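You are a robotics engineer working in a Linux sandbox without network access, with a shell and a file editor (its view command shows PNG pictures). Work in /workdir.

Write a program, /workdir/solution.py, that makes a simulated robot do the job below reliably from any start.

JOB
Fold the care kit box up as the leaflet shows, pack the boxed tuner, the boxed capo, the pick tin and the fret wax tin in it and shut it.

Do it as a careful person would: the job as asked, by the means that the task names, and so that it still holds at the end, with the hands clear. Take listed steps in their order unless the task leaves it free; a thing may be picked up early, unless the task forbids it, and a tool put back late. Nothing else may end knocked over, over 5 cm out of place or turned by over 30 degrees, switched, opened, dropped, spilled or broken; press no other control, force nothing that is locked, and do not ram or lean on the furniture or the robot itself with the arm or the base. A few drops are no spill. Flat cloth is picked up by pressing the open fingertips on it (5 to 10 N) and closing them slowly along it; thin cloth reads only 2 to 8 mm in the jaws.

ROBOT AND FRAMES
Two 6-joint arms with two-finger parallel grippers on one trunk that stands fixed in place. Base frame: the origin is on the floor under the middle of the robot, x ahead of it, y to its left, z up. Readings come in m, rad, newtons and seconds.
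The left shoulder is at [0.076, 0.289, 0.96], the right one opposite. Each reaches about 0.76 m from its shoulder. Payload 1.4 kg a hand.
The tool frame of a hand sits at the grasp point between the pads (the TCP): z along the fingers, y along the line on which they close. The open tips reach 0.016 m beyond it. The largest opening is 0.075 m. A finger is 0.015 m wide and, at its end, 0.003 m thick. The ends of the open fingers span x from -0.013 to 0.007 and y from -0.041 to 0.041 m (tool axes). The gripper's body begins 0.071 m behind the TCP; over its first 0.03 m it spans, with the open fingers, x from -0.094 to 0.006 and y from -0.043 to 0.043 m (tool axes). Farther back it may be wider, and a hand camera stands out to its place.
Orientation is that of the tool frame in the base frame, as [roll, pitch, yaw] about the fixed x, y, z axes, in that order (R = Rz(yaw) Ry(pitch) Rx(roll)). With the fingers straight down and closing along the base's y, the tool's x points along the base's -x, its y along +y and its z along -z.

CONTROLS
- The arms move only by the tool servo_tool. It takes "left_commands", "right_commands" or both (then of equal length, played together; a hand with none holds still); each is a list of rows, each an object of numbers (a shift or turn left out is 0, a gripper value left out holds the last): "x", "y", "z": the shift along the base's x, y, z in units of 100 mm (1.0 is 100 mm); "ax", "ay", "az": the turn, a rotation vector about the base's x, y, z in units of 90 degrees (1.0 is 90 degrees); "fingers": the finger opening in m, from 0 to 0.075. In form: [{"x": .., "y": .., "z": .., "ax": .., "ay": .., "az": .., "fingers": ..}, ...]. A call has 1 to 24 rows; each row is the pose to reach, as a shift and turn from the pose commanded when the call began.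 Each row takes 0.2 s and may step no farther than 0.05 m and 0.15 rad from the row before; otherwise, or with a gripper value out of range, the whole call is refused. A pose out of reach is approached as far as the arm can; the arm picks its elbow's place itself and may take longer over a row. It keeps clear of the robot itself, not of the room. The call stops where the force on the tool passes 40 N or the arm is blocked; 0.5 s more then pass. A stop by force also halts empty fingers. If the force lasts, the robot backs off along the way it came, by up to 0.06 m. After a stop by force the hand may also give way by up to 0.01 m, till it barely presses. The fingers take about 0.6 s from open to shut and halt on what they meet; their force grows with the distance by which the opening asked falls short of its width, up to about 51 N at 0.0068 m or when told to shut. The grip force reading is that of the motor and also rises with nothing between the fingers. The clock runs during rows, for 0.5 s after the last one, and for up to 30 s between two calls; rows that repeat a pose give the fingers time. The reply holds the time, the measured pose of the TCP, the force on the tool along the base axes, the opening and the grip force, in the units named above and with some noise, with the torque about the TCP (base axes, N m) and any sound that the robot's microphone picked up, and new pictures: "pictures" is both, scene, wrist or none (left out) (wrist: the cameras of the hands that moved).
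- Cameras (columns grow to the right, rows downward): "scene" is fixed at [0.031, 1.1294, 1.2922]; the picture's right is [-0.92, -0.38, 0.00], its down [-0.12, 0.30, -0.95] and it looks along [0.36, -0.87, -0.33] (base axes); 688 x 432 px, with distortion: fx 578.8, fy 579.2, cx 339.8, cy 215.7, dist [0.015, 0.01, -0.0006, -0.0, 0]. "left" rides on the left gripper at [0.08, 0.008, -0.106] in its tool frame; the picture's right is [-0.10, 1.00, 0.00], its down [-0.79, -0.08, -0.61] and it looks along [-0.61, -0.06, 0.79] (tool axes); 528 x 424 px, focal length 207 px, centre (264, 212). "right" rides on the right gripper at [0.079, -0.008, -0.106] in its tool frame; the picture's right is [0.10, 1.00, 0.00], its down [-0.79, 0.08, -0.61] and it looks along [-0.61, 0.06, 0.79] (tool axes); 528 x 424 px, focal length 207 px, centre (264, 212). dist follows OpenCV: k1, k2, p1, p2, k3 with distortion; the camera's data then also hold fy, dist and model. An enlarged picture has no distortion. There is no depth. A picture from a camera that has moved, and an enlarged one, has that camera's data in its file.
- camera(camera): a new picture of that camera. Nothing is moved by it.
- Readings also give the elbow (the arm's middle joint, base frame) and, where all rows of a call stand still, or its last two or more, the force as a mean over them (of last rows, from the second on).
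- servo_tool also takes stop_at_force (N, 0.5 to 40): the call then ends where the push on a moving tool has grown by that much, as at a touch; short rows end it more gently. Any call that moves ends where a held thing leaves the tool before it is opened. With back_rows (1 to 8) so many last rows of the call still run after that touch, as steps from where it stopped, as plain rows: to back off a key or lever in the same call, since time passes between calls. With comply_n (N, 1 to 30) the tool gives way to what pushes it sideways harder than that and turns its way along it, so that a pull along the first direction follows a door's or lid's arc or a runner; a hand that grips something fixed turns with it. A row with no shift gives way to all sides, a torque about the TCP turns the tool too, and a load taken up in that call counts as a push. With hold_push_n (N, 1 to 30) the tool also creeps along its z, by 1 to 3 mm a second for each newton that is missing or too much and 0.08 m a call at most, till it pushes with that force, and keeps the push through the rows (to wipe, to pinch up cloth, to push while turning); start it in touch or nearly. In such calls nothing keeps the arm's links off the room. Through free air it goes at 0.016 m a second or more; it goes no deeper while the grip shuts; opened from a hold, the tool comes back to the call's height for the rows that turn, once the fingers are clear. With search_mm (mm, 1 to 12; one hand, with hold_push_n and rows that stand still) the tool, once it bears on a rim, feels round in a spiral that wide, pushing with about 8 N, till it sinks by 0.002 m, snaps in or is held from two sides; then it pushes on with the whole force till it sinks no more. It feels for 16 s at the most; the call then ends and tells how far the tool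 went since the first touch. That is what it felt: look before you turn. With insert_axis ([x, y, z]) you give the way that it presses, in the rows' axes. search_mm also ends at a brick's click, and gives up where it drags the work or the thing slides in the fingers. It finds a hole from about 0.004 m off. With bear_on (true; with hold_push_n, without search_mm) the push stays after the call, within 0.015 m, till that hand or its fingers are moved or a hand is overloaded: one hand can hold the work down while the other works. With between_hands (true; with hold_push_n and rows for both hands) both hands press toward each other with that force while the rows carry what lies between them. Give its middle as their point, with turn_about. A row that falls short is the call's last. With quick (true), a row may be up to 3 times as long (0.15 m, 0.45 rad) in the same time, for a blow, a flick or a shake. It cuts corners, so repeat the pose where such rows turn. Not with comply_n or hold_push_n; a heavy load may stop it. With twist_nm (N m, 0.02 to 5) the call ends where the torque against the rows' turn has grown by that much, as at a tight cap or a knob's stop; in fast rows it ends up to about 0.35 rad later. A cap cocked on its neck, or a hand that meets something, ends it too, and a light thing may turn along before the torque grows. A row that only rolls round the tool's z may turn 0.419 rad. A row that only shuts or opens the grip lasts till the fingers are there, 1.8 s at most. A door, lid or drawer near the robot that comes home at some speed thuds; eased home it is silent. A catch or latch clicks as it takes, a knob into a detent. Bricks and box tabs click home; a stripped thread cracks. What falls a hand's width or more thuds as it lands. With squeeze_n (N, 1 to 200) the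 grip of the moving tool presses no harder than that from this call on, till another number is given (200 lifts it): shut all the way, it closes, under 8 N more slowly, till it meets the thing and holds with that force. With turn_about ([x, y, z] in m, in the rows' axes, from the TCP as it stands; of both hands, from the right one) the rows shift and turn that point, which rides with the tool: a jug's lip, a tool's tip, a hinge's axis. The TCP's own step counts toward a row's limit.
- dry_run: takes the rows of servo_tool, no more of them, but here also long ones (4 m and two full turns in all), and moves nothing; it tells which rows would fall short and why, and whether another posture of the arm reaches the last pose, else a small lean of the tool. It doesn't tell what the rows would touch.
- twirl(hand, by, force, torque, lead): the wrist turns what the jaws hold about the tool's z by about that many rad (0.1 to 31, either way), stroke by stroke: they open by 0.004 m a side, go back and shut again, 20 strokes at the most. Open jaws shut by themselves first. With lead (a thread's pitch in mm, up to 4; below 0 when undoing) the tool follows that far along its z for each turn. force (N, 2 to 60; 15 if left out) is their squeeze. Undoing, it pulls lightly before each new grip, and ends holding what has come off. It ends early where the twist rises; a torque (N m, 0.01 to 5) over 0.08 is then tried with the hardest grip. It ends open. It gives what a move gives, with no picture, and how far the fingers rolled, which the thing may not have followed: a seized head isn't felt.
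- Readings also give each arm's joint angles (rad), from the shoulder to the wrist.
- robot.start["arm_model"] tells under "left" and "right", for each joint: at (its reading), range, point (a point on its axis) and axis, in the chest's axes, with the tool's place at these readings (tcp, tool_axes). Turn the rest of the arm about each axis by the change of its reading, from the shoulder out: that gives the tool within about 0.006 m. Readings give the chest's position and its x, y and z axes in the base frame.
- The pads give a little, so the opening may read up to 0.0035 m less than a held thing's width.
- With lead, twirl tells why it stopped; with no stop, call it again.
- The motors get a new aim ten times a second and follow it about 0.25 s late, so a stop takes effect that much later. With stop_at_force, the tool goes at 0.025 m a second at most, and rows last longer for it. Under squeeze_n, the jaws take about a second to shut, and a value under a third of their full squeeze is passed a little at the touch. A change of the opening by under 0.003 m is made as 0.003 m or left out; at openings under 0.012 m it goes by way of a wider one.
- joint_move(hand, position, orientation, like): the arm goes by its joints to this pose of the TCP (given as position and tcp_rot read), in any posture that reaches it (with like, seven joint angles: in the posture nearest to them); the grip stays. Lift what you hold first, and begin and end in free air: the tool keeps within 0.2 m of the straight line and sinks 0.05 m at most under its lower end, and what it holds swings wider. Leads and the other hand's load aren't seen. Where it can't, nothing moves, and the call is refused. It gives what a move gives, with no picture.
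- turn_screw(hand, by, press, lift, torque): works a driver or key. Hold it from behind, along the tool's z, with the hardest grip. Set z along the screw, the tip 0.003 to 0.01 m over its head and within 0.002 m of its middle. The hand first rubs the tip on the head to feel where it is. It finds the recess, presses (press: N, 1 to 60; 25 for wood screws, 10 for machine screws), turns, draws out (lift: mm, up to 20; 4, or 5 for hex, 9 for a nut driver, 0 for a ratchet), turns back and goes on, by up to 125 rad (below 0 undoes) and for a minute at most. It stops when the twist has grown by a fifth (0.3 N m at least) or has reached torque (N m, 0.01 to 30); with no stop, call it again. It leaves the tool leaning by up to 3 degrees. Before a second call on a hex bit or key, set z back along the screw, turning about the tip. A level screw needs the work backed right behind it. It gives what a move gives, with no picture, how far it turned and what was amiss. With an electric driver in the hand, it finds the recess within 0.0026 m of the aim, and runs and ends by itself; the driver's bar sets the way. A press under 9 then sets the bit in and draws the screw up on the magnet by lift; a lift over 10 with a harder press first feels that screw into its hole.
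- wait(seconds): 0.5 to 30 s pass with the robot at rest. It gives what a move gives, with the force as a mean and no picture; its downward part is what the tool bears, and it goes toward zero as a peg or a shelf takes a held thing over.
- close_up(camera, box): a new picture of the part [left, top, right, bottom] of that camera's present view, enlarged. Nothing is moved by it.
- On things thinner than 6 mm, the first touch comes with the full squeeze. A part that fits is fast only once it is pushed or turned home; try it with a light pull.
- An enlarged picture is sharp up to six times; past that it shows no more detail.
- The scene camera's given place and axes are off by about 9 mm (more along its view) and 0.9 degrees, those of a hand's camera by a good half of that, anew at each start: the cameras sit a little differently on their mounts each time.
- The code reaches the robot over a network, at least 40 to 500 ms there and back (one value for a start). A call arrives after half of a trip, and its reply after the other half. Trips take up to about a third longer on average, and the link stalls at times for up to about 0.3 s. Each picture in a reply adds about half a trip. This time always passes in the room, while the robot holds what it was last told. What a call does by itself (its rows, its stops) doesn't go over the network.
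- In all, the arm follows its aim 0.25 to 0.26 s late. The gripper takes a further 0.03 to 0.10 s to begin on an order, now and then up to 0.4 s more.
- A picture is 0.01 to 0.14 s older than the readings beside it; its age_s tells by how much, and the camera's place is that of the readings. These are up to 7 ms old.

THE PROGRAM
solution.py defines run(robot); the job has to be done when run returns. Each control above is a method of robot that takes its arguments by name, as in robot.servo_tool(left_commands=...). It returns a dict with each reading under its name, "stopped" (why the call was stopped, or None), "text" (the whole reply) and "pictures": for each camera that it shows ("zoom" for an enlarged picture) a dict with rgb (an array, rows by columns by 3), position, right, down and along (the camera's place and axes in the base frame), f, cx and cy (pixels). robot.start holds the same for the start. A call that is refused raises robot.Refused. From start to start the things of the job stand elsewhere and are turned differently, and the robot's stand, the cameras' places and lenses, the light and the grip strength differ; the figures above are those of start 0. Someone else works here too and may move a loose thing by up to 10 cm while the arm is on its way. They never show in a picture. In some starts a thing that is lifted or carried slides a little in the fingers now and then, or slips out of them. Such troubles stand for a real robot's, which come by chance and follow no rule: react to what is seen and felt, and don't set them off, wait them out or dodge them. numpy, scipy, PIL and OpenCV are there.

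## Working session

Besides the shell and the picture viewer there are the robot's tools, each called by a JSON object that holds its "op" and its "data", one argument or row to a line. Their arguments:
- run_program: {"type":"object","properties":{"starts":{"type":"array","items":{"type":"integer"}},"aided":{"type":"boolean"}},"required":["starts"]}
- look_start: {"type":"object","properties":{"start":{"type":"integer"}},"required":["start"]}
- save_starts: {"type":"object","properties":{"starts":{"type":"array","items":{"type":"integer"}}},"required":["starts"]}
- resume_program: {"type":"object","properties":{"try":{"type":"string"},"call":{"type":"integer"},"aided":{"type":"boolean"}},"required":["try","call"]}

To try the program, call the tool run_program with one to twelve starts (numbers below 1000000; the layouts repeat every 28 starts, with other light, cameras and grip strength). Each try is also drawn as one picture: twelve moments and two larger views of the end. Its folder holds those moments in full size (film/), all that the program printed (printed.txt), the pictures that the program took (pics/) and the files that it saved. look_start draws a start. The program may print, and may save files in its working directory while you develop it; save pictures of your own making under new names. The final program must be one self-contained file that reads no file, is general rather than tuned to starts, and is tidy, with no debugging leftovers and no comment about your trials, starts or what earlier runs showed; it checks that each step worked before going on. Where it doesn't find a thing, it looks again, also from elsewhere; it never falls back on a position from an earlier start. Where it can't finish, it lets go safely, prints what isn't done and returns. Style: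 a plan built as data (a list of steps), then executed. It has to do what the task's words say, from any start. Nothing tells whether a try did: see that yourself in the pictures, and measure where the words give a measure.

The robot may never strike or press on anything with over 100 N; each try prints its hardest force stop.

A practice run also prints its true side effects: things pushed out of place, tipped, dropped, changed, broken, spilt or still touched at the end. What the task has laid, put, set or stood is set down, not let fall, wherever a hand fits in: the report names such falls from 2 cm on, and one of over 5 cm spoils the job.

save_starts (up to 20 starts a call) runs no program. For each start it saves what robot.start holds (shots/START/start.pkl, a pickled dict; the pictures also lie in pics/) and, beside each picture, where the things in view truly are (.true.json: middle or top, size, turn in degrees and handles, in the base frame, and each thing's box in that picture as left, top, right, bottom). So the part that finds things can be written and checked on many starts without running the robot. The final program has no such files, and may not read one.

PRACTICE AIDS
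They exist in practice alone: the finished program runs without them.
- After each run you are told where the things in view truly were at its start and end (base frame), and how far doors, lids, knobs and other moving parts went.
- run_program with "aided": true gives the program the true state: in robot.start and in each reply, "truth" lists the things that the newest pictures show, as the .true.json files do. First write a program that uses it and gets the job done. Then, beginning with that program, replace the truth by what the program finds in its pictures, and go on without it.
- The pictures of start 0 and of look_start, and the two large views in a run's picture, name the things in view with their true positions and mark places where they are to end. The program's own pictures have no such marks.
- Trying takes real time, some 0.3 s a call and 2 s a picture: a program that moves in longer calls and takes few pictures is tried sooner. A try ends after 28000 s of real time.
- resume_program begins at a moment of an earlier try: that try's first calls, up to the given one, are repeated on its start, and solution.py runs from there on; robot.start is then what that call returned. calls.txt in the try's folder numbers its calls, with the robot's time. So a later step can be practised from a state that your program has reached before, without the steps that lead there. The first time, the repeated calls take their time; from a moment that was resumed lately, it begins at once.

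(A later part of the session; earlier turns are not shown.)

View /tmp/m.png

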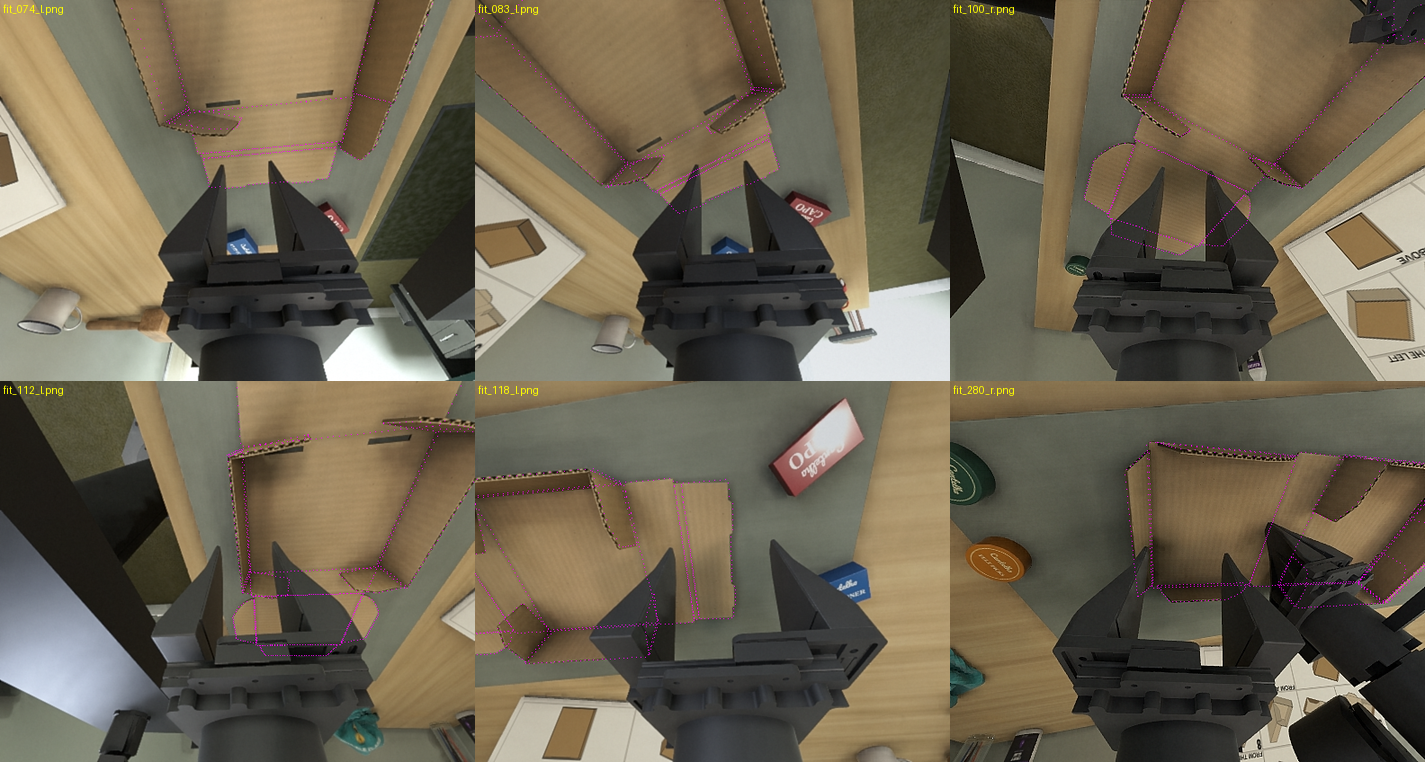

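```bash
cd /workdir && ls -la . src dev && wc -l src/*.py dev/f_fold.py dev/dbg.py dev/fake.py && cat src/a_math.py src/b_card.py
```

```text
.:
total 2936
drwxr-xr-x  8 agent agent    4096 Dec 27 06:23 .
drwxr-xr-x 22 root  root     4096 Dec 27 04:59 ..
-rw-r--r--  1 agent agent 1378169 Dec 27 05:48 cal.pkl
drwxr-xr-x  2 agent agent    4096 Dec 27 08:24 dev
-rw-r--r--  1 agent agent 1511945 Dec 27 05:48 log.jsonl
-rwxr-xr-x  1 agent agent     494 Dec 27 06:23 mk
-rw-r--r--  1 agent agent     663 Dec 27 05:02 mont.py
drwxr-xr-x  2 agent agent    4096 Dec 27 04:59 pics
drwxr-xr-x 77 agent agent    4096 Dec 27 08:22 runs
drwxr-xr-x 16 agent agent    4096 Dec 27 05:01 shots
-rw-r--r--  1 agent agent     342 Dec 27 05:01 show.py
-rw-r--r--  1 agent agent   59097 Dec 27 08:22 solution.py
drwxr-xr-x  2 agent agent    4096 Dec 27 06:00 src
drwxr-xr-x  3 agent agent    4096 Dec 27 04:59 start0

dev:
total 240
drwxr-xr-x 2 agent agent  4096 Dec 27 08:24 .
drwxr-xr-x 8 agent agent  4096 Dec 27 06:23 ..
-rw-r--r-- 1 agent agent  1584 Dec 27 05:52 cal1.py
-rw-r--r-- 1 agent agent  2460 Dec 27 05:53 cal2.py
-rw-r--r-- 1 agent agent  1448 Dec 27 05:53 cal3.py
-rw-r--r-- 1 agent agent  4555 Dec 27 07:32 dbg.py
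-rw-r--r-- 1 agent agent  1011 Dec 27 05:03 e1.py
-rw-r--r-- 1 agent agent  1637 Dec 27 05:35 e10.py
-rw-r--r-- 1 agent agent  1315 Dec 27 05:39 e11.py
-rw-r--r-- 1 agent agent  1645 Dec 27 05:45 e12.py
-rw-r--r-- 1 agent agent  1162 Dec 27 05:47 e13.py
-rw-r--r-- 1 agent agent  1291 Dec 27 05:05 e2.py
-rw-r--r-- 1 agent agent    78 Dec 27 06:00 e20.py
-rw-r--r-- 1 agent agent  1147 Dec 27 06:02 e21.py
-rw-r--r-- 1 agent agent   619 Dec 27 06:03 e22.py
-rw-r--r-- 1 agent agent  1319 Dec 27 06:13 e23.py
-rw-r--r-- 1 agent agent  1099 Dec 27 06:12 e24.py
-rw-r--r-- 1 agent agent  1336 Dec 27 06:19 e25.py
-rw-r--r-- 1 agent agent   491 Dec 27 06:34 e26.py
-rw-r--r-- 1 agent agent  1104 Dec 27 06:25 e27.py
-rw-r--r-- 1 agent agent  1526 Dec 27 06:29 e28.py
-rw-r--r-- 1 agent agent   187 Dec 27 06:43 e29.py
-rw-r--r-- 1 agent agent  1317 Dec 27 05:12 e3.py
-rw-r--r-- 1 agent agent   361 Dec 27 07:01 e30.py
-rw-r--r-- 1 agent agent   140 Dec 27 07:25 e31.py
-rw-r--r-- 1 agent agent   912 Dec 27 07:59 e32.py
-rw-r--r-- 1 agent agent   108 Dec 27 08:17 e33.py
-rw-r--r-- 1 agent agent   430 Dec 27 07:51 e34.py
-rw-r--r-- 1 agent agent  1815 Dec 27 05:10 e4.py
-rw-r--r-- 1 agent agent  1089 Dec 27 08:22 e40.py
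-rw-r--r-- 1 agent agent  1340 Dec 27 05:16 e5.py
-rw-r--r-- 1 agent agent  1288 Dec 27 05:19 e6.py
-rw-r--r-- 1 agent agent  1730 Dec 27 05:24 e7.py
-rw-r--r-- 1 agent agent   821 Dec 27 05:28 e8.py
-rw-r--r-- 1 agent agent  1674 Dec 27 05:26 e9.py
-rw-r--r-- 1 agent agent 23968 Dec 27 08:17 f_fold.py
-rw-r--r-- 1 agent agent 23968 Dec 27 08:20 f_fold_v1.py
-rw-r--r-- 1 agent agent  1750 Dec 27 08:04 fake.py
-rw-r--r-- 1 agent agent  2594 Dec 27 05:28 geo.py
-rw-r--r-- 1 agent agent  2609 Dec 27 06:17 geo2.py
-rw-r--r-- 1 agent agent  1411 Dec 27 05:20 kin.py
-rw-r--r-- 1 agent agent  3362 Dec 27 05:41 lib0.py
-rw-r--r-- 1 agent agent  2725 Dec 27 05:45 lib1.py
-rw-r--r-- 1 agent agent  2013 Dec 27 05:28 mock.py
-rw-r--r-- 1 agent agent   429 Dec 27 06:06 off.py
-rw-r--r-- 1 agent agent  1026 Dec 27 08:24 off2.py
-rw-r--r-- 1 agent agent  8884 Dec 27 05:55 vis0.py

src:
total 48
drwxr-xr-x 2 agent agent  4096 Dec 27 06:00 .
drwxr-xr-x 8 agent agent  4096 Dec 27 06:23 ..
-rw-r--r-- 1 agent agent  4745 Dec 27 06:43 a_math.py
-rw-r--r-- 1 agent agent  2669 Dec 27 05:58 b_card.py
-rw-r--r-- 1 agent agent 10079 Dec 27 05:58 c_see.py
-rw-r--r-- 1 agent agent  9239 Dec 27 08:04 d_rig.py
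-rw-r--r-- 1 agent agent  2753 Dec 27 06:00 e_job.py
   88 src/a_math.py
   42 src/b_card.py
  144 src/c_see.py
  135 src/d_rig.py
   40 src/e_job.py
  303 dev/f_fold.py
   58 dev/dbg.py
   37 dev/fake.py
  847 total
"""Folds the care kit box, packs the four goods in it and shuts it."""
import heapq
import cv2
import numpy as np
from scipy.spatial.distance import cdist
from scipy.spatial.transform import Rotation,Slerp
SIDE={'left':1,'right':-1}
OTHER={'left':'right','right':'left'}
X,Y,Z=np.eye(3)
DOWN=np.diag([-1.,1.,-1.])
BOARD_Z=0.753
HALF=0.0015
TIP=0.016
OPEN=0.075
class Trouble(Exception):
    """A step could not be done."""
def vec(*a): return np.array(a,float)
def unit(v): return v/np.linalg.norm(v)
def rot(v):
    """Rotation matrix of a rotation vector."""
    x,y,z=v; a=(x*x+y*y+z*z)**0.5
    if a<1e-12: return np.eye(3)
    K=np.array([[0,-z,y],[z,0,-x],[-y,x,0]])/a
    return np.eye(3)+np.sin(a)*K+(1-np.cos(a))*K@K
def turn(axis,degrees): return rot(np.asarray(axis)*np.radians(degrees))
def rotvec(R): return Rotation.from_matrix(R).as_rotvec()
def hand_axes(yaw,lean_x=0,lean_y=0):
    """Fingers down, yawed about the vertical, the wrist leaning so many degrees toward +x and +y."""
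    return rot(np.radians([-lean_y,lean_x,0]))@turn(Z,yaw)@DOWN
def solve(residuals,x,sigma,scale,prior=0,rounds=3):
    """Robust Gauss-Newton fit with a Gaussian prior; gives the parameters, residuals and standard deviations."""
    for _ in range(rounds):
        r=residuals(x); J=np.array([(residuals(x+d)-r)*1e3 for d in np.diag(sigma)*1e-3]).T
        w=1/(1+(r/scale)**2)**2/scale**2; H=J.T@(J*w[:,None])+np.eye(len(x))
        x=x-sigma*np.linalg.solve(H,J.T@(w*r)+(x-prior)/sigma)
    return x,residuals(x),np.sqrt(np.diag(np.linalg.inv(H)))*sigma
JOINT_LOW=vec(-2.583,-1.535,0.035,-1.535,0.035,-2.059)
JOINT_HIGH=vec(3.019,2.059,3.054,1.535,3.106,2.059)
WRIST=vec(-0.044,0,-0.1663)
STIFF=vec(300,345,350,25,14,14)
GIVE=vec(0.28,0.46,0.24,0.18,0.05,0.23)
FLEX=vec(0.001,0.0012,0.0016,0.0125,0.022,0.01)
DEAD=np.radians([0.15,0.35,0.35,0.45,0.45,0.5])
def inverse(h,p,R):
    """Joint angles for a tool pose, and how far they stay from the arm's limits."""
    s=SIDE[h]; W=p+R@WRIST-vec(0.06,0.3*s,0.96); a=np.arctan2(W[1],W[0]); M=rot(-a*Z)@R@DOWN
    tilt=-np.arcsin(np.clip(M[1,2],-1,1)); pitch=np.arctan2(M[0,2],M[2,2]); roll=np.arctan2(M[1,0],M[1,1])
    u=np.hypot(W[0],W[1])-0.02+0.074*np.sin(pitch); v=W[2]+0.074*np.cos(pitch)
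    upper,fore=0.264,np.hypot(0.245,0.06); d=np.hypot(u,v)
    bend=np.arccos(np.clip((d*d-upper**2-fore**2)/(2*upper*fore),-1,1))
    shoulder=np.arctan2(u,v)-np.arctan2(fore*np.sin(bend),upper+fore*np.cos(bend)); elbow=bend+np.arctan2(0.06,0.245)
    q=vec(-s*a,shoulder,elbow,pitch-shoulder-elbow+np.pi,np.pi/2+s*tilt,s*roll)
    return q,min(np.min(q-JOINT_LOW),np.min(JOINT_HIGH-q),(upper+fore-d)*10)
def chain(h,q):
    """Tool pose, and the joints' axes and places, at these joint angles."""
    s=SIDE[h]; A=rot(-s*q[0]*Z); foot=vec(0.06,0.3*s,0.96); shoulder=foot+A[:,0]*0.02
    elbow=shoulder+A@rot(q[1]*Y)[:,2]*0.264; knuckle=elbow+A@rot((q[1]+q[2]-np.pi/2)*Y)@[0.245,0,0.06]
    B=A@rot((q[1]+q[2]+q[3]-np.pi)*Y); wrist=knuckle-B[:,2]*0.074
    C=B@rot(s*(q[4]-np.pi/2)*X); R=C@rot(s*q[5]*Z)@DOWN
    return wrist-R@WRIST,R,np.array([-s*Z,A[:,1],A[:,1],A[:,1],s*B[:,0],s*C[:,2]]),np.array([foot,shoulder,elbow,knuckle,wrist,wrist])
def torques(h,q,force,at):
    """Joint torques of a force at a point given in tool axes."""
    p,R,axes,joints=chain(h,q)
    return np.sum(axes*np.cross(p+R@at-joints,force),1)
def weight_torques(h,q):
    """Joint torques of the arm's own weight."""
    p,R,axes,j=chain(h,q); out=np.zeros(6)
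    for last,mass,at in((2,1.4,(j[1]+j[2])/2),(3,1.0,(j[2]+j[3])/2),(3,0.45,j[3]),(4,0.4,j[4]),(6,0.8,p+R@[-0.03,0,-0.1])):
        out[:last]+=np.sum(axes*np.cross(at-j,-9.81*mass*Z),1)[:last]
    return out
class Arm:
    """How an arm's true pose differs from its readings: joint offsets, a shift, and its camera's mount and lens."""
    SIGMA=np.r_[0.01,0.012,0.012,0.05,0.03,0.045,0.014,0.005,0.005,[0.004]*3,[0.007]*3,0.005]
    PRIOR=np.r_[0,-0.017,0,0.02,0,0,0.008,np.zeros(8),0.004]
    def __init__(self,h): self.h=h; self.x=self.PRIOR.copy()
    def bent(self,q,command):
        """Joint angles with the give under the arm's weight and under the load that the servo error tells."""
        e=q-command
        return q+FLEX*weight_torques(self.h,q)+GIVE*(e-np.clip(e,-DEAD,DEAD))
    def pose(self,bent,x=None):
        x=self.x if x is None else x
        p,R=chain(self.h,bent+x[:6])[:2]
        return p+x[6:9],R
    def aim(self,p,R,force,at):
        """Joint readings at which the tool truly stands at p, R, and the commands for it to exert the force there."""
        q,margin=inverse(self.h,p-self.x[6:9],R); lead=torques(self.h,q,force,at)/STIFF
        q=q-self.x[:6]-FLEX*weight_torques(self.h,q)+GIVE*lead
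        return q,q+lead,margin
def both_sides(points): return list(points)+[(-x,y) for x,y in reversed(points)]
class Panel:
    """A flat part of the blank; its outline is in the axes of the unfolded blank."""
    def __init__(self,parent,crease,outward,outline):
        self.parent=parent; self.outline=np.c_[np.array(outline)/1000,np.zeros(len(outline))]
        self.crease=vec(*crease,0)/1000; self.outward=vec(*outward,0); self.axis=np.cross(self.outward,Z)
        points,normals=[],[]
        for a,b in zip(self.outline,np.roll(self.outline,-1,0)):
            n=int(np.linalg.norm(b-a)/0.005)
            points+=[a+(b-a)*(i+0.5)/n for i in range(n)]; normals+=[unit(np.cross(b-a,Z))]*n
        self.points,self.normals=np.array(points),np.array(normals)
def make_panels():
    """The blank in mm: x across it, y toward the front wall, origin in the middle of the base."""
    P={'base':Panel(None,(0,0),(0,1),both_sides([(86.5,-76.6),(86.5,76.5)])),
       'W':Panel('base',(0,76.5),(0,1),both_sides([(86.8,76.5),(86.8,124.6)])),
       'T':Panel('W',(0,124.6),(0,1),both_sides([(83,124.6),(83,131.6)])),
       'I':Panel('T',(0,131.6),(0,1),both_sides([(81.7,131.6),(81.7,177),(64,177),(62,180),(31,180),(29,177)])),
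       'B':Panel('base',(0,-76.6),(0,-1),both_sides([(86.5,-124.6),(86.5,-76.6)])),
       'L':Panel('B',(0,-124.6),(0,-1),both_sides([(83,-268),(83,-124.6)])),
       'LF':Panel('L',(0,-267.8),(0,-1),both_sides([(65.5,-307.8),(77.5,-267.8)]))}
    wing=[(82,-261.5),(122,-246),(122,-174.5),(113.6,-158.3),(106.3,-146.3),(98,-137.7),(90,-132.7),(82,-131.3)]
    for n,s in(('F',1),('N',-1)):
        def mirrored(points,s=s): return [(s*x,y) for x,y in points][::s]
        P[n]=Panel('base',(s*86.5,0),(s,0),mirrored([(86.5,-73.6),(134.4,-73.6),(134.4,73.6),(86.5,73.6)]))
        P[n+'F']=Panel(n,(0,73.2),(0,1),mirrored([(89.5,73.2),(132.5,73.2),(132.5,113.5),(122,133.1),(89.5,133.1)]))
        P[n+'B']=Panel(n,(0,-73.2),(0,-1),mirrored([(89.5,-129.3),(122.5,-129.3),(132.5,-109),(132.5,-73.2),(89.5,-73.2)]))
        P[n+'W']=Panel('L',(s*82,0),(s,0),mirrored(wing))
    return P
PANELS=make_panels()
def panel_frames(R,t,angles):
    """For every panel, the rotation and shift from the unfolded blank's axes into the room."""
    frames={'base':(R,t)}
    for name,panel in PANELS.items():
        if panel.parent:
            R,t=frames[panel.parent]; fold=turn(panel.axis,angles.get(name,0))
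            frames[name]=(R@fold,t+R@(panel.crease-fold@panel.crease))
    return frames
def placed(frames,names,points):
    out=np.empty_like(points)
    for name in set(names):
        k=names==name; out[k]=points[k]@frames[name][0].T+frames[name][1]
    return out
```

```bash
cd /workdir && cat src/c_see.py
```

```text
class Camera:
    def __init__(self,R,t,f,centre): self.R,self.t,self.f,self.centre=R,t,f,centre
    def moved(self,x): return Camera(rot(x[3:6])@self.R,self.t+x[:3],self.f,self.centre)
    def carried(self,p,R): return Camera(R@self.R,p+R@self.t,self.f,self.centre)
    def local(self,points): return (points-self.t)@self.R
    def pixels(self,points):
        q=self.local(points)
        return q[...,:2]/np.maximum(q[...,2:],1e-3)*self.f+self.centre
    def on_level(self,uv,z):
        """Where the rays through these pixels meet the level z."""
        uv=(np.asarray(uv,float)-self.centre)/self.f; d=np.concatenate([uv,np.ones_like(uv[...,:1])],-1)@self.R.T
        return self.t+d*(z-self.t[2])/np.minimum(d[...,2:],-1e-3)
    def fill(self,image,polygon,value):
        """Draws a flat polygon, cut off just before the lens."""
        q=self.local(polygon); near=0.02; kept=[]
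        for a,b in zip(q,np.roll(q,-1,0)):
            if a[2]>=near: kept.append(a)
            if (a[2]>=near)!=(b[2]>=near): kept.append(a+(b-a)*(near-a[2])/(b[2]-a[2]))
        if len(kept)>2:
            q=np.array(kept)
            cv2.fillPoly(image,[np.round((q[:,:2]/q[:,2:]*self.f+self.centre)*8).astype(np.int32)],value,shift=3)
    def fill_hull(self,image,points):
        points=points[self.local(points)[:,2]>0.01]
        if len(points)>2: cv2.fillConvexPoly(image,cv2.convexHull(np.round(np.clip(self.pixels(points),-4000,4000)).astype(np.int32)),1)
def corners(xs,ys,zs): return np.array([[x,y,z] for x in xs for y in ys for z in zs])
def hand_solids(opening):
    """Convex solids, in tool axes, that together cover a gripper."""
    sections=[(0,-0.011,0.003),(0.028,-0.033,0.008),(0.055,-0.06,0.018),(0.072,-0.093,0.022)]
    solids=[corners((-0.093,0.005),(-0.045,0.045),(-0.058,-0.088)),corners((-0.075,-0.013),(-0.03,0.03),(-0.088,-0.2))]
    for s in(1,-1):
        rings=[corners((back,0.005),(s*opening/2,s*(opening/2+thick)),[TIP-up]) for up,back,thick in sections]
        solids+=[np.r_[rings[0],rings[1]],np.concatenate(rings[1:])]
    return solids
def sample(image,uv):
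    uv=uv.astype(np.float32)
    return cv2.remap(image,uv[...,0],uv[...,1],cv2.INTER_LINEAR,borderMode=cv2.BORDER_REPLICATE)
def find_edges(feature,hidden,uv,normals,reach):
    """The pixels along the normals at which the feature falls most, and the sizes of these falls."""
    steps=np.arange(-reach-2,reach+3); grid=uv[:,None]+steps[None,:,None]*normals[:,None]
    profile=sample(feature,grid); fall=(profile[:,:-2]-profile[:,2:])*(sample(hidden,grid)[:,1:-1]==0)
    k=np.argmax(fall[:,1:-1]*(1-0.4*(steps[2:-2]/reach)**2),1)+1; i=np.arange(len(k))
    a,b,c=fall[i,k-1],fall[i,k],fall[i,k+1]
    offset=steps[k+1]+np.clip(0.5*(a-c)/np.minimum(a-2*b+c,-1e-6),-1,1)
    return uv+offset[:,None]*normals,b
class View:
    """A hand camera's picture with the arm's state at that moment."""
    def __init__(self,arm,picture,read,bent,opening,other):
        self.arm,self.bent,self.opening,self.other=arm,bent,opening,other
        self.rgb=np.asarray(picture['rgb']); self.shape=self.rgb.shape[:2]; p,R=read
        axes=np.array([picture['right'],picture['down'],picture['along']]).T
        self.mount=Camera(R.T@axes,R.T@(picture['position']-p),picture['f'],vec(picture['cx'],picture['cy'])-0.5)
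        self.smooth=cv2.GaussianBlur(self.rgb.astype(np.float32),(0,0),0.7)
        self.warmth=np.log((self.smooth[...,0]+15)/(self.smooth[...,2]+15))
        self.light=np.log(self.smooth.sum(2)+60)
    def on_tool(self,x=None):
        x=self.arm.x if x is None else x
        camera=self.mount.moved(x[9:15]); camera.f*=1+x[15]
        return camera
    def camera(self,x=None): return self.on_tool(x).carried(*self.arm.pose(self.bent,x))
    def hidden(self,grow=4):
        """Mask of what the two hands cover."""
        own=np.zeros(self.shape,np.uint8); far=own.copy(); p,R,opening=self.other
        for solid in hand_solids(self.opening): self.on_tool().fill_hull(own,solid)
        for solid in hand_solids(opening)+[corners((-0.02,0.1),(-0.02,0.02),(-0.1,-0.13))]: self.camera().fill_hull(far,p+solid@R.T)
        return cv2.dilate(own,None,iterations=grow)|cv2.dilate(far,None,iterations=grow+4)
    def finger_edges(self):
        """Points on the outlines of the open fingers' ends: in tool axes, where they show, and their normals."""
        camera=self.on_tool(); up=np.arange(0.002,0.026,0.002); n=len(up); half=self.opening/2; found=[]
        shifts=np.stack(np.meshgrid(*[np.arange(-26,27)]*2),-1).reshape(-1,1,2)
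        for s in(1,-1):
            outer=np.c_[np.full(n,0.005),s*(half+0.0032+0.18*up),TIP-up]; inner=np.c_[-0.01-0.7*up,np.full(n,s*(half+0.0011)),TIP-up]
            points=np.r_[outer,inner,[[0.005,s*(half+0.0012),TIP]]]; uv=camera.pixels(points)
            a,b=unit(uv[n-1]-uv[0]),unit(uv[2*n-1]-uv[n])
            normals=np.array([[s*a[1],-s*a[0]]]*n+[[-s*b[1],s*b[0]]]*n+[[0,-1]])
            score=np.clip(sample(self.light,uv+shifts+2*normals)-sample(self.light,uv+shifts-2*normals),-0.5,0.5)
            uv=uv+shifts[np.argmax(score.mean(1)+0.15*score[:,-1])]
            seen,size=find_edges(-self.light,np.zeros(self.shape,np.uint8),uv,normals,3); ok=size>0.15
            found.append((points[ok],seen[ok],normals[ok]))
        return [np.concatenate(part) for part in zip(*found)]
def card_outline(camera,frames,hidden):
    """Points of the card's edges that show against the background: panel names, unfolded points, pixel normals."""
    card=np.zeros(hidden.shape,np.uint8); size=np.array(hidden.shape[::-1]); names,points,normals=[],[],[]
    for name,(R,t) in frames.items(): camera.fill(card,PANELS[name].outline@R.T+t,1)
    for name,(R,t) in frames.items():
        panel=PANELS[name]; flat=panel.points+Z*HALF*np.sign((camera.t-t)@R[:,2]); room=flat@R.T+t; uv=camera.pixels(room)
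        along=camera.pixels(room+np.cross(Z,panel.normals)@R.T*0.001)-uv; n=along[:,::-1]*[1,-1]
        n*=np.sign(np.sum(n*(camera.pixels(room+panel.normals@R.T*0.001)-uv),1))[:,None]/(np.linalg.norm(n,axis=1)[:,None]+1e-9)
        def at(image,d,uv=uv,n=n): return image[tuple(np.clip(np.round(uv+d*n).astype(int),0,size-1).T[::-1])]
        ok=(camera.local(room)[:,2]>0.04)&(uv>5).all(1)&(uv<size-6).all(1)
        ok&=(at(card,3)==0)&(at(card,6)==0)&(at(card,-3)==1)&(at(hidden,0)==0)
        names+=[name]*ok.sum(); points.append(flat[ok]); normals.append(n[ok])
    return np.array(names),np.concatenate(points),np.concatenate(normals)
def match_outline(view,camera,frames,hidden,reach):
    """The card's outline points with the picture's edges nearest to them, and how many were sought."""
    names,points,normals=card_outline(camera,frames,hidden)
    if not len(names): return names,points,normals,normals,0
    seen,size=find_edges(view.warmth,hidden,camera.pixels(placed(frames,names,points)),normals,reach); ok=size>0.06
    return names[ok],points[ok],seen[ok],normals[ok],len(ok)
def misses(camera,points,seen,normals): return np.sum((camera.pixels(points)-seen)*normals,1)
def search_blank(view):
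    """Coarse place and yaw of the flat blank anywhere on the table, with a score."""
    cell=0.004; camera=view.camera(); xs,ys=np.arange(0.05,0.85,cell),np.arange(-0.75,0.75,cell)
    grid=np.stack(np.meshgrid(xs,ys,[BOARD_Z],indexing='ij'),-1)[:,:,0]; uv=camera.pixels(grid)
    known=((uv>0).all(2)&(uv<np.array(view.shape[::-1])-1).all(2)&(sample(view.hidden(14),uv)==0)).astype(np.float32)
    top=sample(view.warmth,uv)*known
    local=cv2.GaussianBlur(top,(0,0),5)/(cv2.GaussianBlur(known,(0,0),5)+1e-6)
    contrast=np.clip(top-local,-0.12,0.12)*known; best=(-1,)
    for yaw in range(-30,31,3):
        shape=np.zeros((181,181),np.uint8)
        for panel in PANELS.values():
            cv2.fillPoly(shape,[np.round((panel.outline@turn(Z,yaw).T)[:,1::-1]/cell+90).astype(np.int32)],1)
        shape=cv2.morphologyEx(shape,cv2.MORPH_CLOSE,None).astype(np.float32); kernel=shape-cv2.GaussianBlur(shape,(0,0),5)
        score=cv2.filter2D(contrast,-1,kernel/np.abs(kernel).sum(),borderType=cv2.BORDER_CONSTANT)
        i,j=np.unravel_index(np.argmax(score),score.shape)
        best=max(best,(score[i,j],xs[i],ys[j],yaw))
    return best
def align(view,frames,span):
    """Fits the camera's pose to the card from an aim up to span degrees off; gives the matched edge points or None."""
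    start=view.camera(); hidden=view.hidden(10); names,points,normals=card_outline(start,frames,hidden)
    if len(names)<25: return None
    room=placed(frames,names,points); soft=cv2.GaussianBlur(view.warmth,(0,0),2.5); steps=np.arange(-span,span+1)
    def score(x):
        uv=start.moved(x).pixels(room)[None]
        return np.clip(sample(soft,uv-5*normals)-sample(soft,uv+5*normals),-0.3,0.3).mean()
    x=max((np.r_[0,0,0,start.R@np.radians(w)] for w in corners(steps,steps,steps[::2]*0.7)),key=score)
    for reach in(14,10,7,5,3,3):
        names,points,seen,normals,sought=match_outline(view,start.moved(x),frames,hidden,reach)
        if len(names)<20: return None
        room=placed(frames,names,points)
        x,r,_=solve(lambda y:misses(start.moved(y),room,seen,normals),x,np.r_[[0.015]*3,[0.07]*3],reach/3)
    ok=np.abs(r)<1.2
    return (points[ok],seen[ok],normals[ok]) if ok.sum()>max(20,0.55*sought) else None
def calibrate(arms,shots,place):
    """Fits both arms' errors and the flat blank's place (x, y, yaw) to all the shots (view, card edges, finger edges)."""
    def residuals(x):
        R,t=turn(Z,x[34]),vec(x[32],x[33],BOARD_Z+HALF); out=[]
        for view,(points,seen,normals),fingers in shots:
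            own=x[:16] if view.arm.h=='left' else x[16:32]
            out+=[misses(view.camera(own),points@R.T+t,seen,normals)*0.4,misses(view.on_tool(own),*fingers)]
        return np.concatenate(out)
    x=np.r_[arms['left'].x,arms['right'].x,place]; prior=np.r_[Arm.PRIOR,Arm.PRIOR,place]
    for scale in(30,8,2,1): x,r,_=solve(residuals,x,np.r_[Arm.SIGMA,Arm.SIGMA,0.05,0.05,10],scale,prior,2)
    arms['left'].x,arms['right'].x=x[:16],x[16:32]
    return x[32:],float(np.median(np.abs(r)))
```

```bash
cd /workdir && cat src/d_rig.py src/e_job.py
```

```text
class Goal:
    """A true tool pose with an opening, and a force that the tool is to exert at a point in its own axes."""
    def __init__(self,p,R,opening,force=(0,0,0),at=(0,0,TIP)):
        self.p,self.R,self.opening,self.force,self.at=np.array(p,float),R,opening,np.array(force,float),np.array(at,float)
    def but(self,**changes): return Goal(**{**vars(self),**changes})
    def shifted(self,d): return self.but(p=self.p+d)
    def toward(self,o,u):
        def mix(a,b): return a+(b-a)*u
        return Goal(mix(self.p,o.p),rot(rotvec(o.R@self.R.T)*u)@self.R,o.opening,mix(self.force,o.force),mix(self.at,o.at))
    def gap(self,o): return np.linalg.norm(o.p-self.p)+0.001*np.linalg.norm(o.force-self.force),np.linalg.norm(rotvec(o.R@self.R.T))
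def finger_end(R,opening,finger):
    """In tool axes, the lowest spot on the end of one finger (+1 or -1 along the tool's y, 0 for the middle)."""
    return vec(-0.002-0.006*np.tanh(R[2,0]*12),finger*opening/2,TIP)
def tip_goal(point,R,opening=0.0,finger=0,force=(0,0,0)):
    """The goal that puts a finger's end at a point."""
    at=finger_end(R,opening,finger)
    return Goal(point-R@at,R,opening,force,at)
class Rig:
    """Both arms, moved and read in true coordinates."""
    def __init__(self,robot):
        self.robot,self.reply=robot,robot.start; self.arms={h:Arm(h) for h in SIDE}
        self.command={h:self.read(h) for h in SIDE}; self.trim={h:np.zeros(6) for h in SIDE}
        self.goal={h:Goal(*self.pose(h),OPEN) for h in SIDE}; self.carrying=False
    def read(self,h): return np.array(self.reply[h+'_position']),Rotation.from_euler('xyz',self.reply[h+'_tcp_rot']).as_matrix()
    def opening(self,h): return self.reply[h+'_opening']
    def grip(self,h): return self.reply[h+'_gripper_force']
    def bent(self,h): return self.arms[h].bent(inverse(h,*self.read(h))[0],inverse(h,*self.command[h])[0])
    def pose(self,h): return self.arms[h].pose(self.bent(h))
    def tip(self,h,finger=0):
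        p,R=self.pose(h)
        return p+R@finger_end(R,self.opening(h),finger)
    def view(self,h):
        """The hand camera's picture of the last reply, or else a new one."""
        pictures=self.reply.get('pictures') or {}
        picture=pictures[h] if h in pictures else self.robot.camera(camera=h)['pictures'][h]
        return View(self.arms[h],picture,self.read(h),self.bent(h),self.opening(h),(*self.pose(OTHER[h]),self.opening(OTHER[h])))
    def row(self,h,goal,trim):
        _,command,margin=self.arms[h].aim(goal.p,goal.R,goal.force,goal.at)
        if margin<0: raise Trouble(f'the {h} hand cannot reach {goal.p.round(3)}')
        return (*chain(h,command+trim)[:2],goal.opening)
    def move(self,step=0.035,hold=1,look=False,squeeze=None,**paths):
        """Takes each named hand through its goal or list of goals; step is the way made in one row."""
        paths={h:[self.goal[h]]+(g if isinstance(g,list) else [g]) for h,g in paths.items()}; rows={h:[] for h in paths}
        for i in range(1,max(map(len,paths.values()))):
            legs={h:(g[min(i-1,len(g)-1)],g[min(i,len(g)-1)]) for h,g in paths.items()}
            n=max(1,*(int(np.ceil(max(a.gap(b)[0]/step,a.gap(b)[1]/min(0.13,step*8)))) for a,b in legs.values()))
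            for h,(a,b) in legs.items():
                for j in range(1,n+1):
                    self.trim[h]=self.trim[h]*max(0,1-a.gap(b)[0]/n/0.03)
                    rows[h].append(self.row(h,a.toward(b,j/n),self.trim[h]))
        for h in paths: self.goal[h]=paths[h][-1]
        return self.play(rows,hold,look,squeeze)
    def settle(self,*hands,look=False):
        """Takes out what the joints' friction has left of the way to the goals."""
        for h in hands:
            g=self.goal[h]; error=self.arms[h].aim(g.p,g.R,g.force,g.at)[0]-inverse(h,*self.read(h))[0]
            self.trim[h]=self.trim[h]+np.clip(error,-0.03,0.03)*0.8
        return self.play({h:[self.row(h,self.goal[h],self.trim[h])] for h in hands},1,look,None)
    def follow(self,limit=20,loose=vec(0,0,0),**goals):
        """Takes loaded fingertips to their goals, making up for what the load bends the arms, but not along loose."""
        self.goal.update(goals)
        for _ in range(4):
            self.play({h:[self.row(h,g,self.trim[h])] for h,g in goals.items()},1,False,None); there=True
            if max(np.linalg.norm(self.reply[h+'_contact_force']) for h in goals)>limit: return False
            for h,g in goals.items():
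                p,R=self.pose(h); miss=g.p+g.R@g.at-p-R@g.at; left=loose*(miss@loose)
                error=inverse(h,g.p-left,g.R)[0]-inverse(h,p,R)[0]
                self.trim[h]=self.trim[h]+np.clip(error,-0.03,0.03)*0.7
                there&=np.linalg.norm(miss-left)<0.003 and np.abs(error).max()<0.04
            if there: break
        return True
    def play(self,rows,hold,look,squeeze):
        """Sends rows of commanded poses, split where they step too far; tells whether they all ran."""
        last={h:(*self.command[h],None) for h in rows}; fine={h:[] for h in rows}
        for poses in zip(*rows.values()):
            legs={h:(Goal(*last[h]),Goal(*pose)) for h,pose in zip(rows,poses)}
            n=max(1,*(int(np.ceil(max(a.gap(b)[0]/0.048,a.gap(b)[1]/0.145))) for a,b in legs.values()))
            for h,(a,b) in legs.items(): fine[h]+=[a.toward(b,(j+1)/n) for j in range(n)]
            last=dict(zip(rows,poses))
        for goals in fine.values(): goals+=[goals[-1]]*hold
        count=max(map(len,fine.values())); first=0
        while first<count:
            call={'pictures':'wrist'} if look and first+24>=count else {}
            if squeeze: call['squeeze_n']=squeeze
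            for h,goals in fine.items():
                p,R=self.command[h]
                call[h+'_commands']=[dict(zip(('x','y','z','ax','ay','az','fingers'),map(float,np.r_[(g.p-p)*10,rotvec(g.R@R.T)*2/np.pi,np.clip(g.opening,0,OPEN)]))) for g in goals[first:first+24]]
            self.reply=self.robot.servo_tool(**call); why=self.reply['stopped']
            if why or any('reach' in key for key in self.reply):
                for h in fine: self.command[h]=self.read(h)
                if why and 'left the tool' in why and not self.carrying:
                    done=int(why.split('row ')[1].split()[0].strip(':')) if 'row ' in why else 24
                    return self.play({h:[(g.p,g.R,g.opening) for g in goals[min(first+done,count)-1:]] for h,goals in fine.items()},0,look,squeeze)
                for h in fine: self.trim[h]=np.zeros(6); self.goal[h]=Goal(*self.pose(h),self.goal[h].opening)
                raise Trouble(why or 'an arm fell short of its path')
            for h,goals in fine.items(): g=goals[first:first+24][-1]; self.command[h]=(g.p,g.R)
            first+=24
def finger_balls():
    """Balls (x, y beyond the pad, z, radius) that fill one finger."""
    balls=[]
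    for up in np.arange(0.0015,0.07,0.007):
        back=np.interp(up,[0,0.02,0.055,0.07],[-0.011,-0.027,-0.06,-0.09]); r=np.interp(up,[0,0.028,0.065],[0.0015,0.0036,0.01])
        balls+=[(x,r,TIP-up,r) for x in np.linspace(back+r,0.005-r,int((0.005-back)/(0.006+r))+1)]
    return np.array(balls)
FINGER=finger_balls()
PALM=np.array([(x,y,-0.073,0.017) for x in(-0.08,-0.056,-0.032,-0.008) for y in(-0.03,0,0.03)]+[(-0.044,0,z,0.03) for z in(-0.1,-0.125,-0.15,-0.175)]+[(0.086,0,-0.115,0.026)]+[(x,0,-0.115,0.012) for x in(0,0.02,0.04,0.06)])
def arm_balls(h,goal):
    """Balls (place and radius) that fill an arm, the fingers' first, and how far the joints stay from their limits."""
    q,margin=inverse(h,goal.p,goal.R); _,_,axes,(_,shoulder,elbow,knuckle,wrist,_)=chain(h,q)
    hand=np.concatenate([FINGER*[1,s,1,1]+[0,s*goal.opening/2,0,0] for s in(1,-1)]+[PALM]); hand[:,:3]=hand[:,:3]@goal.R.T+goal.p
    motor=axes[4]*SIDE[h]; fore=elbow+rot(-axes[1]*0.74)@(knuckle-elbow)*0.28
    rods=((shoulder,elbow,0.04,8),(fore,knuckle,0.04,8),(knuckle-axes[3]*0.02,knuckle+axes[3]*0.02,0.034,2),(wrist+motor*0.035,wrist+motor*0.066,0.033,2),(knuckle,wrist+motor*0.035,0.027,3))
    return np.concatenate([hand]+[np.c_[np.linspace(a,b,n),np.full(n,r)] for a,b,r,n in rods]),margin
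def platform_gap(balls):
    beyond=np.maximum(np.c_[balls[:,0]-0.162,np.abs(balls[:,1])-0.43,np.abs(balls[:,2]-0.839)-0.029],0)
    return np.min(np.linalg.norm(beyond,axis=1)-balls[:,3])
def ball_gap(a,b): return np.min(cdist(a[:,:3],b[:,:3])-a[:,3:]-b[:,3])
def card_gap(balls,frames,skip=()):
    gaps=[1]
    for name,(R,t) in frames.items():
        if name not in skip:
            local=(balls[:,:3]-t)@R; outline=PANELS[name].outline
            gaps.append(np.min(np.linalg.norm(local-np.clip(local,outline.min(0),outline.max(0)),axis=1)-balls[:,3])-HALF)
    return min(gaps)
def clearance(h,goal):
    """How far a goal keeps from the arm's limits and from the robot's platform; it is usable above zero."""
    balls,margin=arm_balls(h,goal)
    return min(margin-0.1,platform_gap(balls)-0.03)
def within_reach(h,goal):
    """The nearest usable goal on the way from this one to the middle of the arm's range."""
    middle=vec(0.38,0.2*SIDE[h],goal.p[2])
    for u in np.linspace(0,1,21):
        g=goal.but(p=goal.p+(middle-goal.p)*u)
        if clearance(h,g)>0: return g
    return None
class Job:
    def __init__(self,robot):
        self.rig=Rig(robot); self.R,self.t=np.eye(3),vec(0,0,BOARD_Z+HALF); self.angles={}
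    def at(self,x,y,z=0):
        """A point given in mm from the middle of the box's floor."""
        return self.t+self.R@vec(x,y,z+1.5)/1000
    def axes(self,yaw,lean_x=0,lean_y=0): return self.R@hand_axes(yaw,lean_x,lean_y)
    def park_goal(self,h): return Goal((0.34,0.42*SIDE[h],0.95),DOWN,OPEN)
    def park(self,*hands):
        self.rig.move(**{h:[self.rig.goal[h].but(p=vec(*self.rig.goal[h].p[:2],max(self.rig.goal[h].p[2],0.86)),force=(0,0,0)),self.park_goal(h)] for h in hands},step=0.045,hold=0)
    def find_blank(self):
        rig=self.rig
        score,x,y,yaw=max(search_blank(rig.view(h)) for h in SIDE)
        self.R,self.t=turn(Z,yaw),vec(x,y,BOARD_Z+HALF); shots=[]
        for h,s in SIDE.items():
            self.park(OTHER[h])
            for dx,dy,z,yaw,lean_x,lean_y in((0,0.05,0.92,0,0,0),(-0.02,-0.03,0.85,40,-20,-15),(0,0.13,0.85,0,-10,30),(-0.09,0.05,0.84,-70,15,10),(0.08,0,0.84,-90,-28,0),(0,0,0.87,-100,-5,20)):
                goal=within_reach(h,Goal((x+dx,y-0.04+s*dy,z),hand_axes(s*yaw,lean_x,s*lean_y),OPEN))
                if goal is None: continue
                rig.move(**{h:goal},step=0.045,hold=2,look=True); view=rig.view(h)
                edges=align(view,panel_frames(self.R,self.t,{}),8)
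                if edges: shots.append((view,edges,view.finger_edges()))
        place,miss=calibrate(rig.arms,shots,vec(x,y,np.degrees(rotvec(self.R)[2])))
        self.R,self.t=turn(Z,place[2]),vec(*place[:2],BOARD_Z+HALF)
        for h in SIDE: rig.goal[h]=Goal(*rig.pose(h),OPEN)
        print('calibrated',len(shots),place,miss)
        self.park('right')
    def track(self,h,free=(),shift=0.006,reaches=(12,8,5,3,3)):
        """Corrects the box's place, and the angles of the free panels, by the hand's picture."""
        view=self.rig.view(h); camera=view.camera(); hidden=view.hidden(); yaw=rotvec(self.R)[2]
        def state(x): return rot((yaw+x[2])*Z),self.t+vec(x[0],x[1],0),{**self.angles,**{n:self.angles.get(n,0)+a for n,a in zip(free,x[9:])}}
        sigma=np.r_[shift,shift,shift*7,[0.001]*3,[0.005]*3,[15]*len(free)]; x=np.zeros(len(sigma))
        for reach in reaches:
            names,points,seen,normals,sought=match_outline(view,camera.moved(x[3:9]),panel_frames(*state(x)),hidden,reach)
            if len(names)<15: return 0
            x,r,spread=solve(lambda y:misses(camera.moved(y[3:9]),placed(panel_frames(*state(y)),names,points),seen,normals),x,sigma,reach/3,rounds=2)
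        self.R,self.t,self.angles=state(x)
        self.note(view,camera.moved(x[3:9]))
        return np.sum(np.abs(r)<1.2)/sought
    def note(self,view,camera): pass
```

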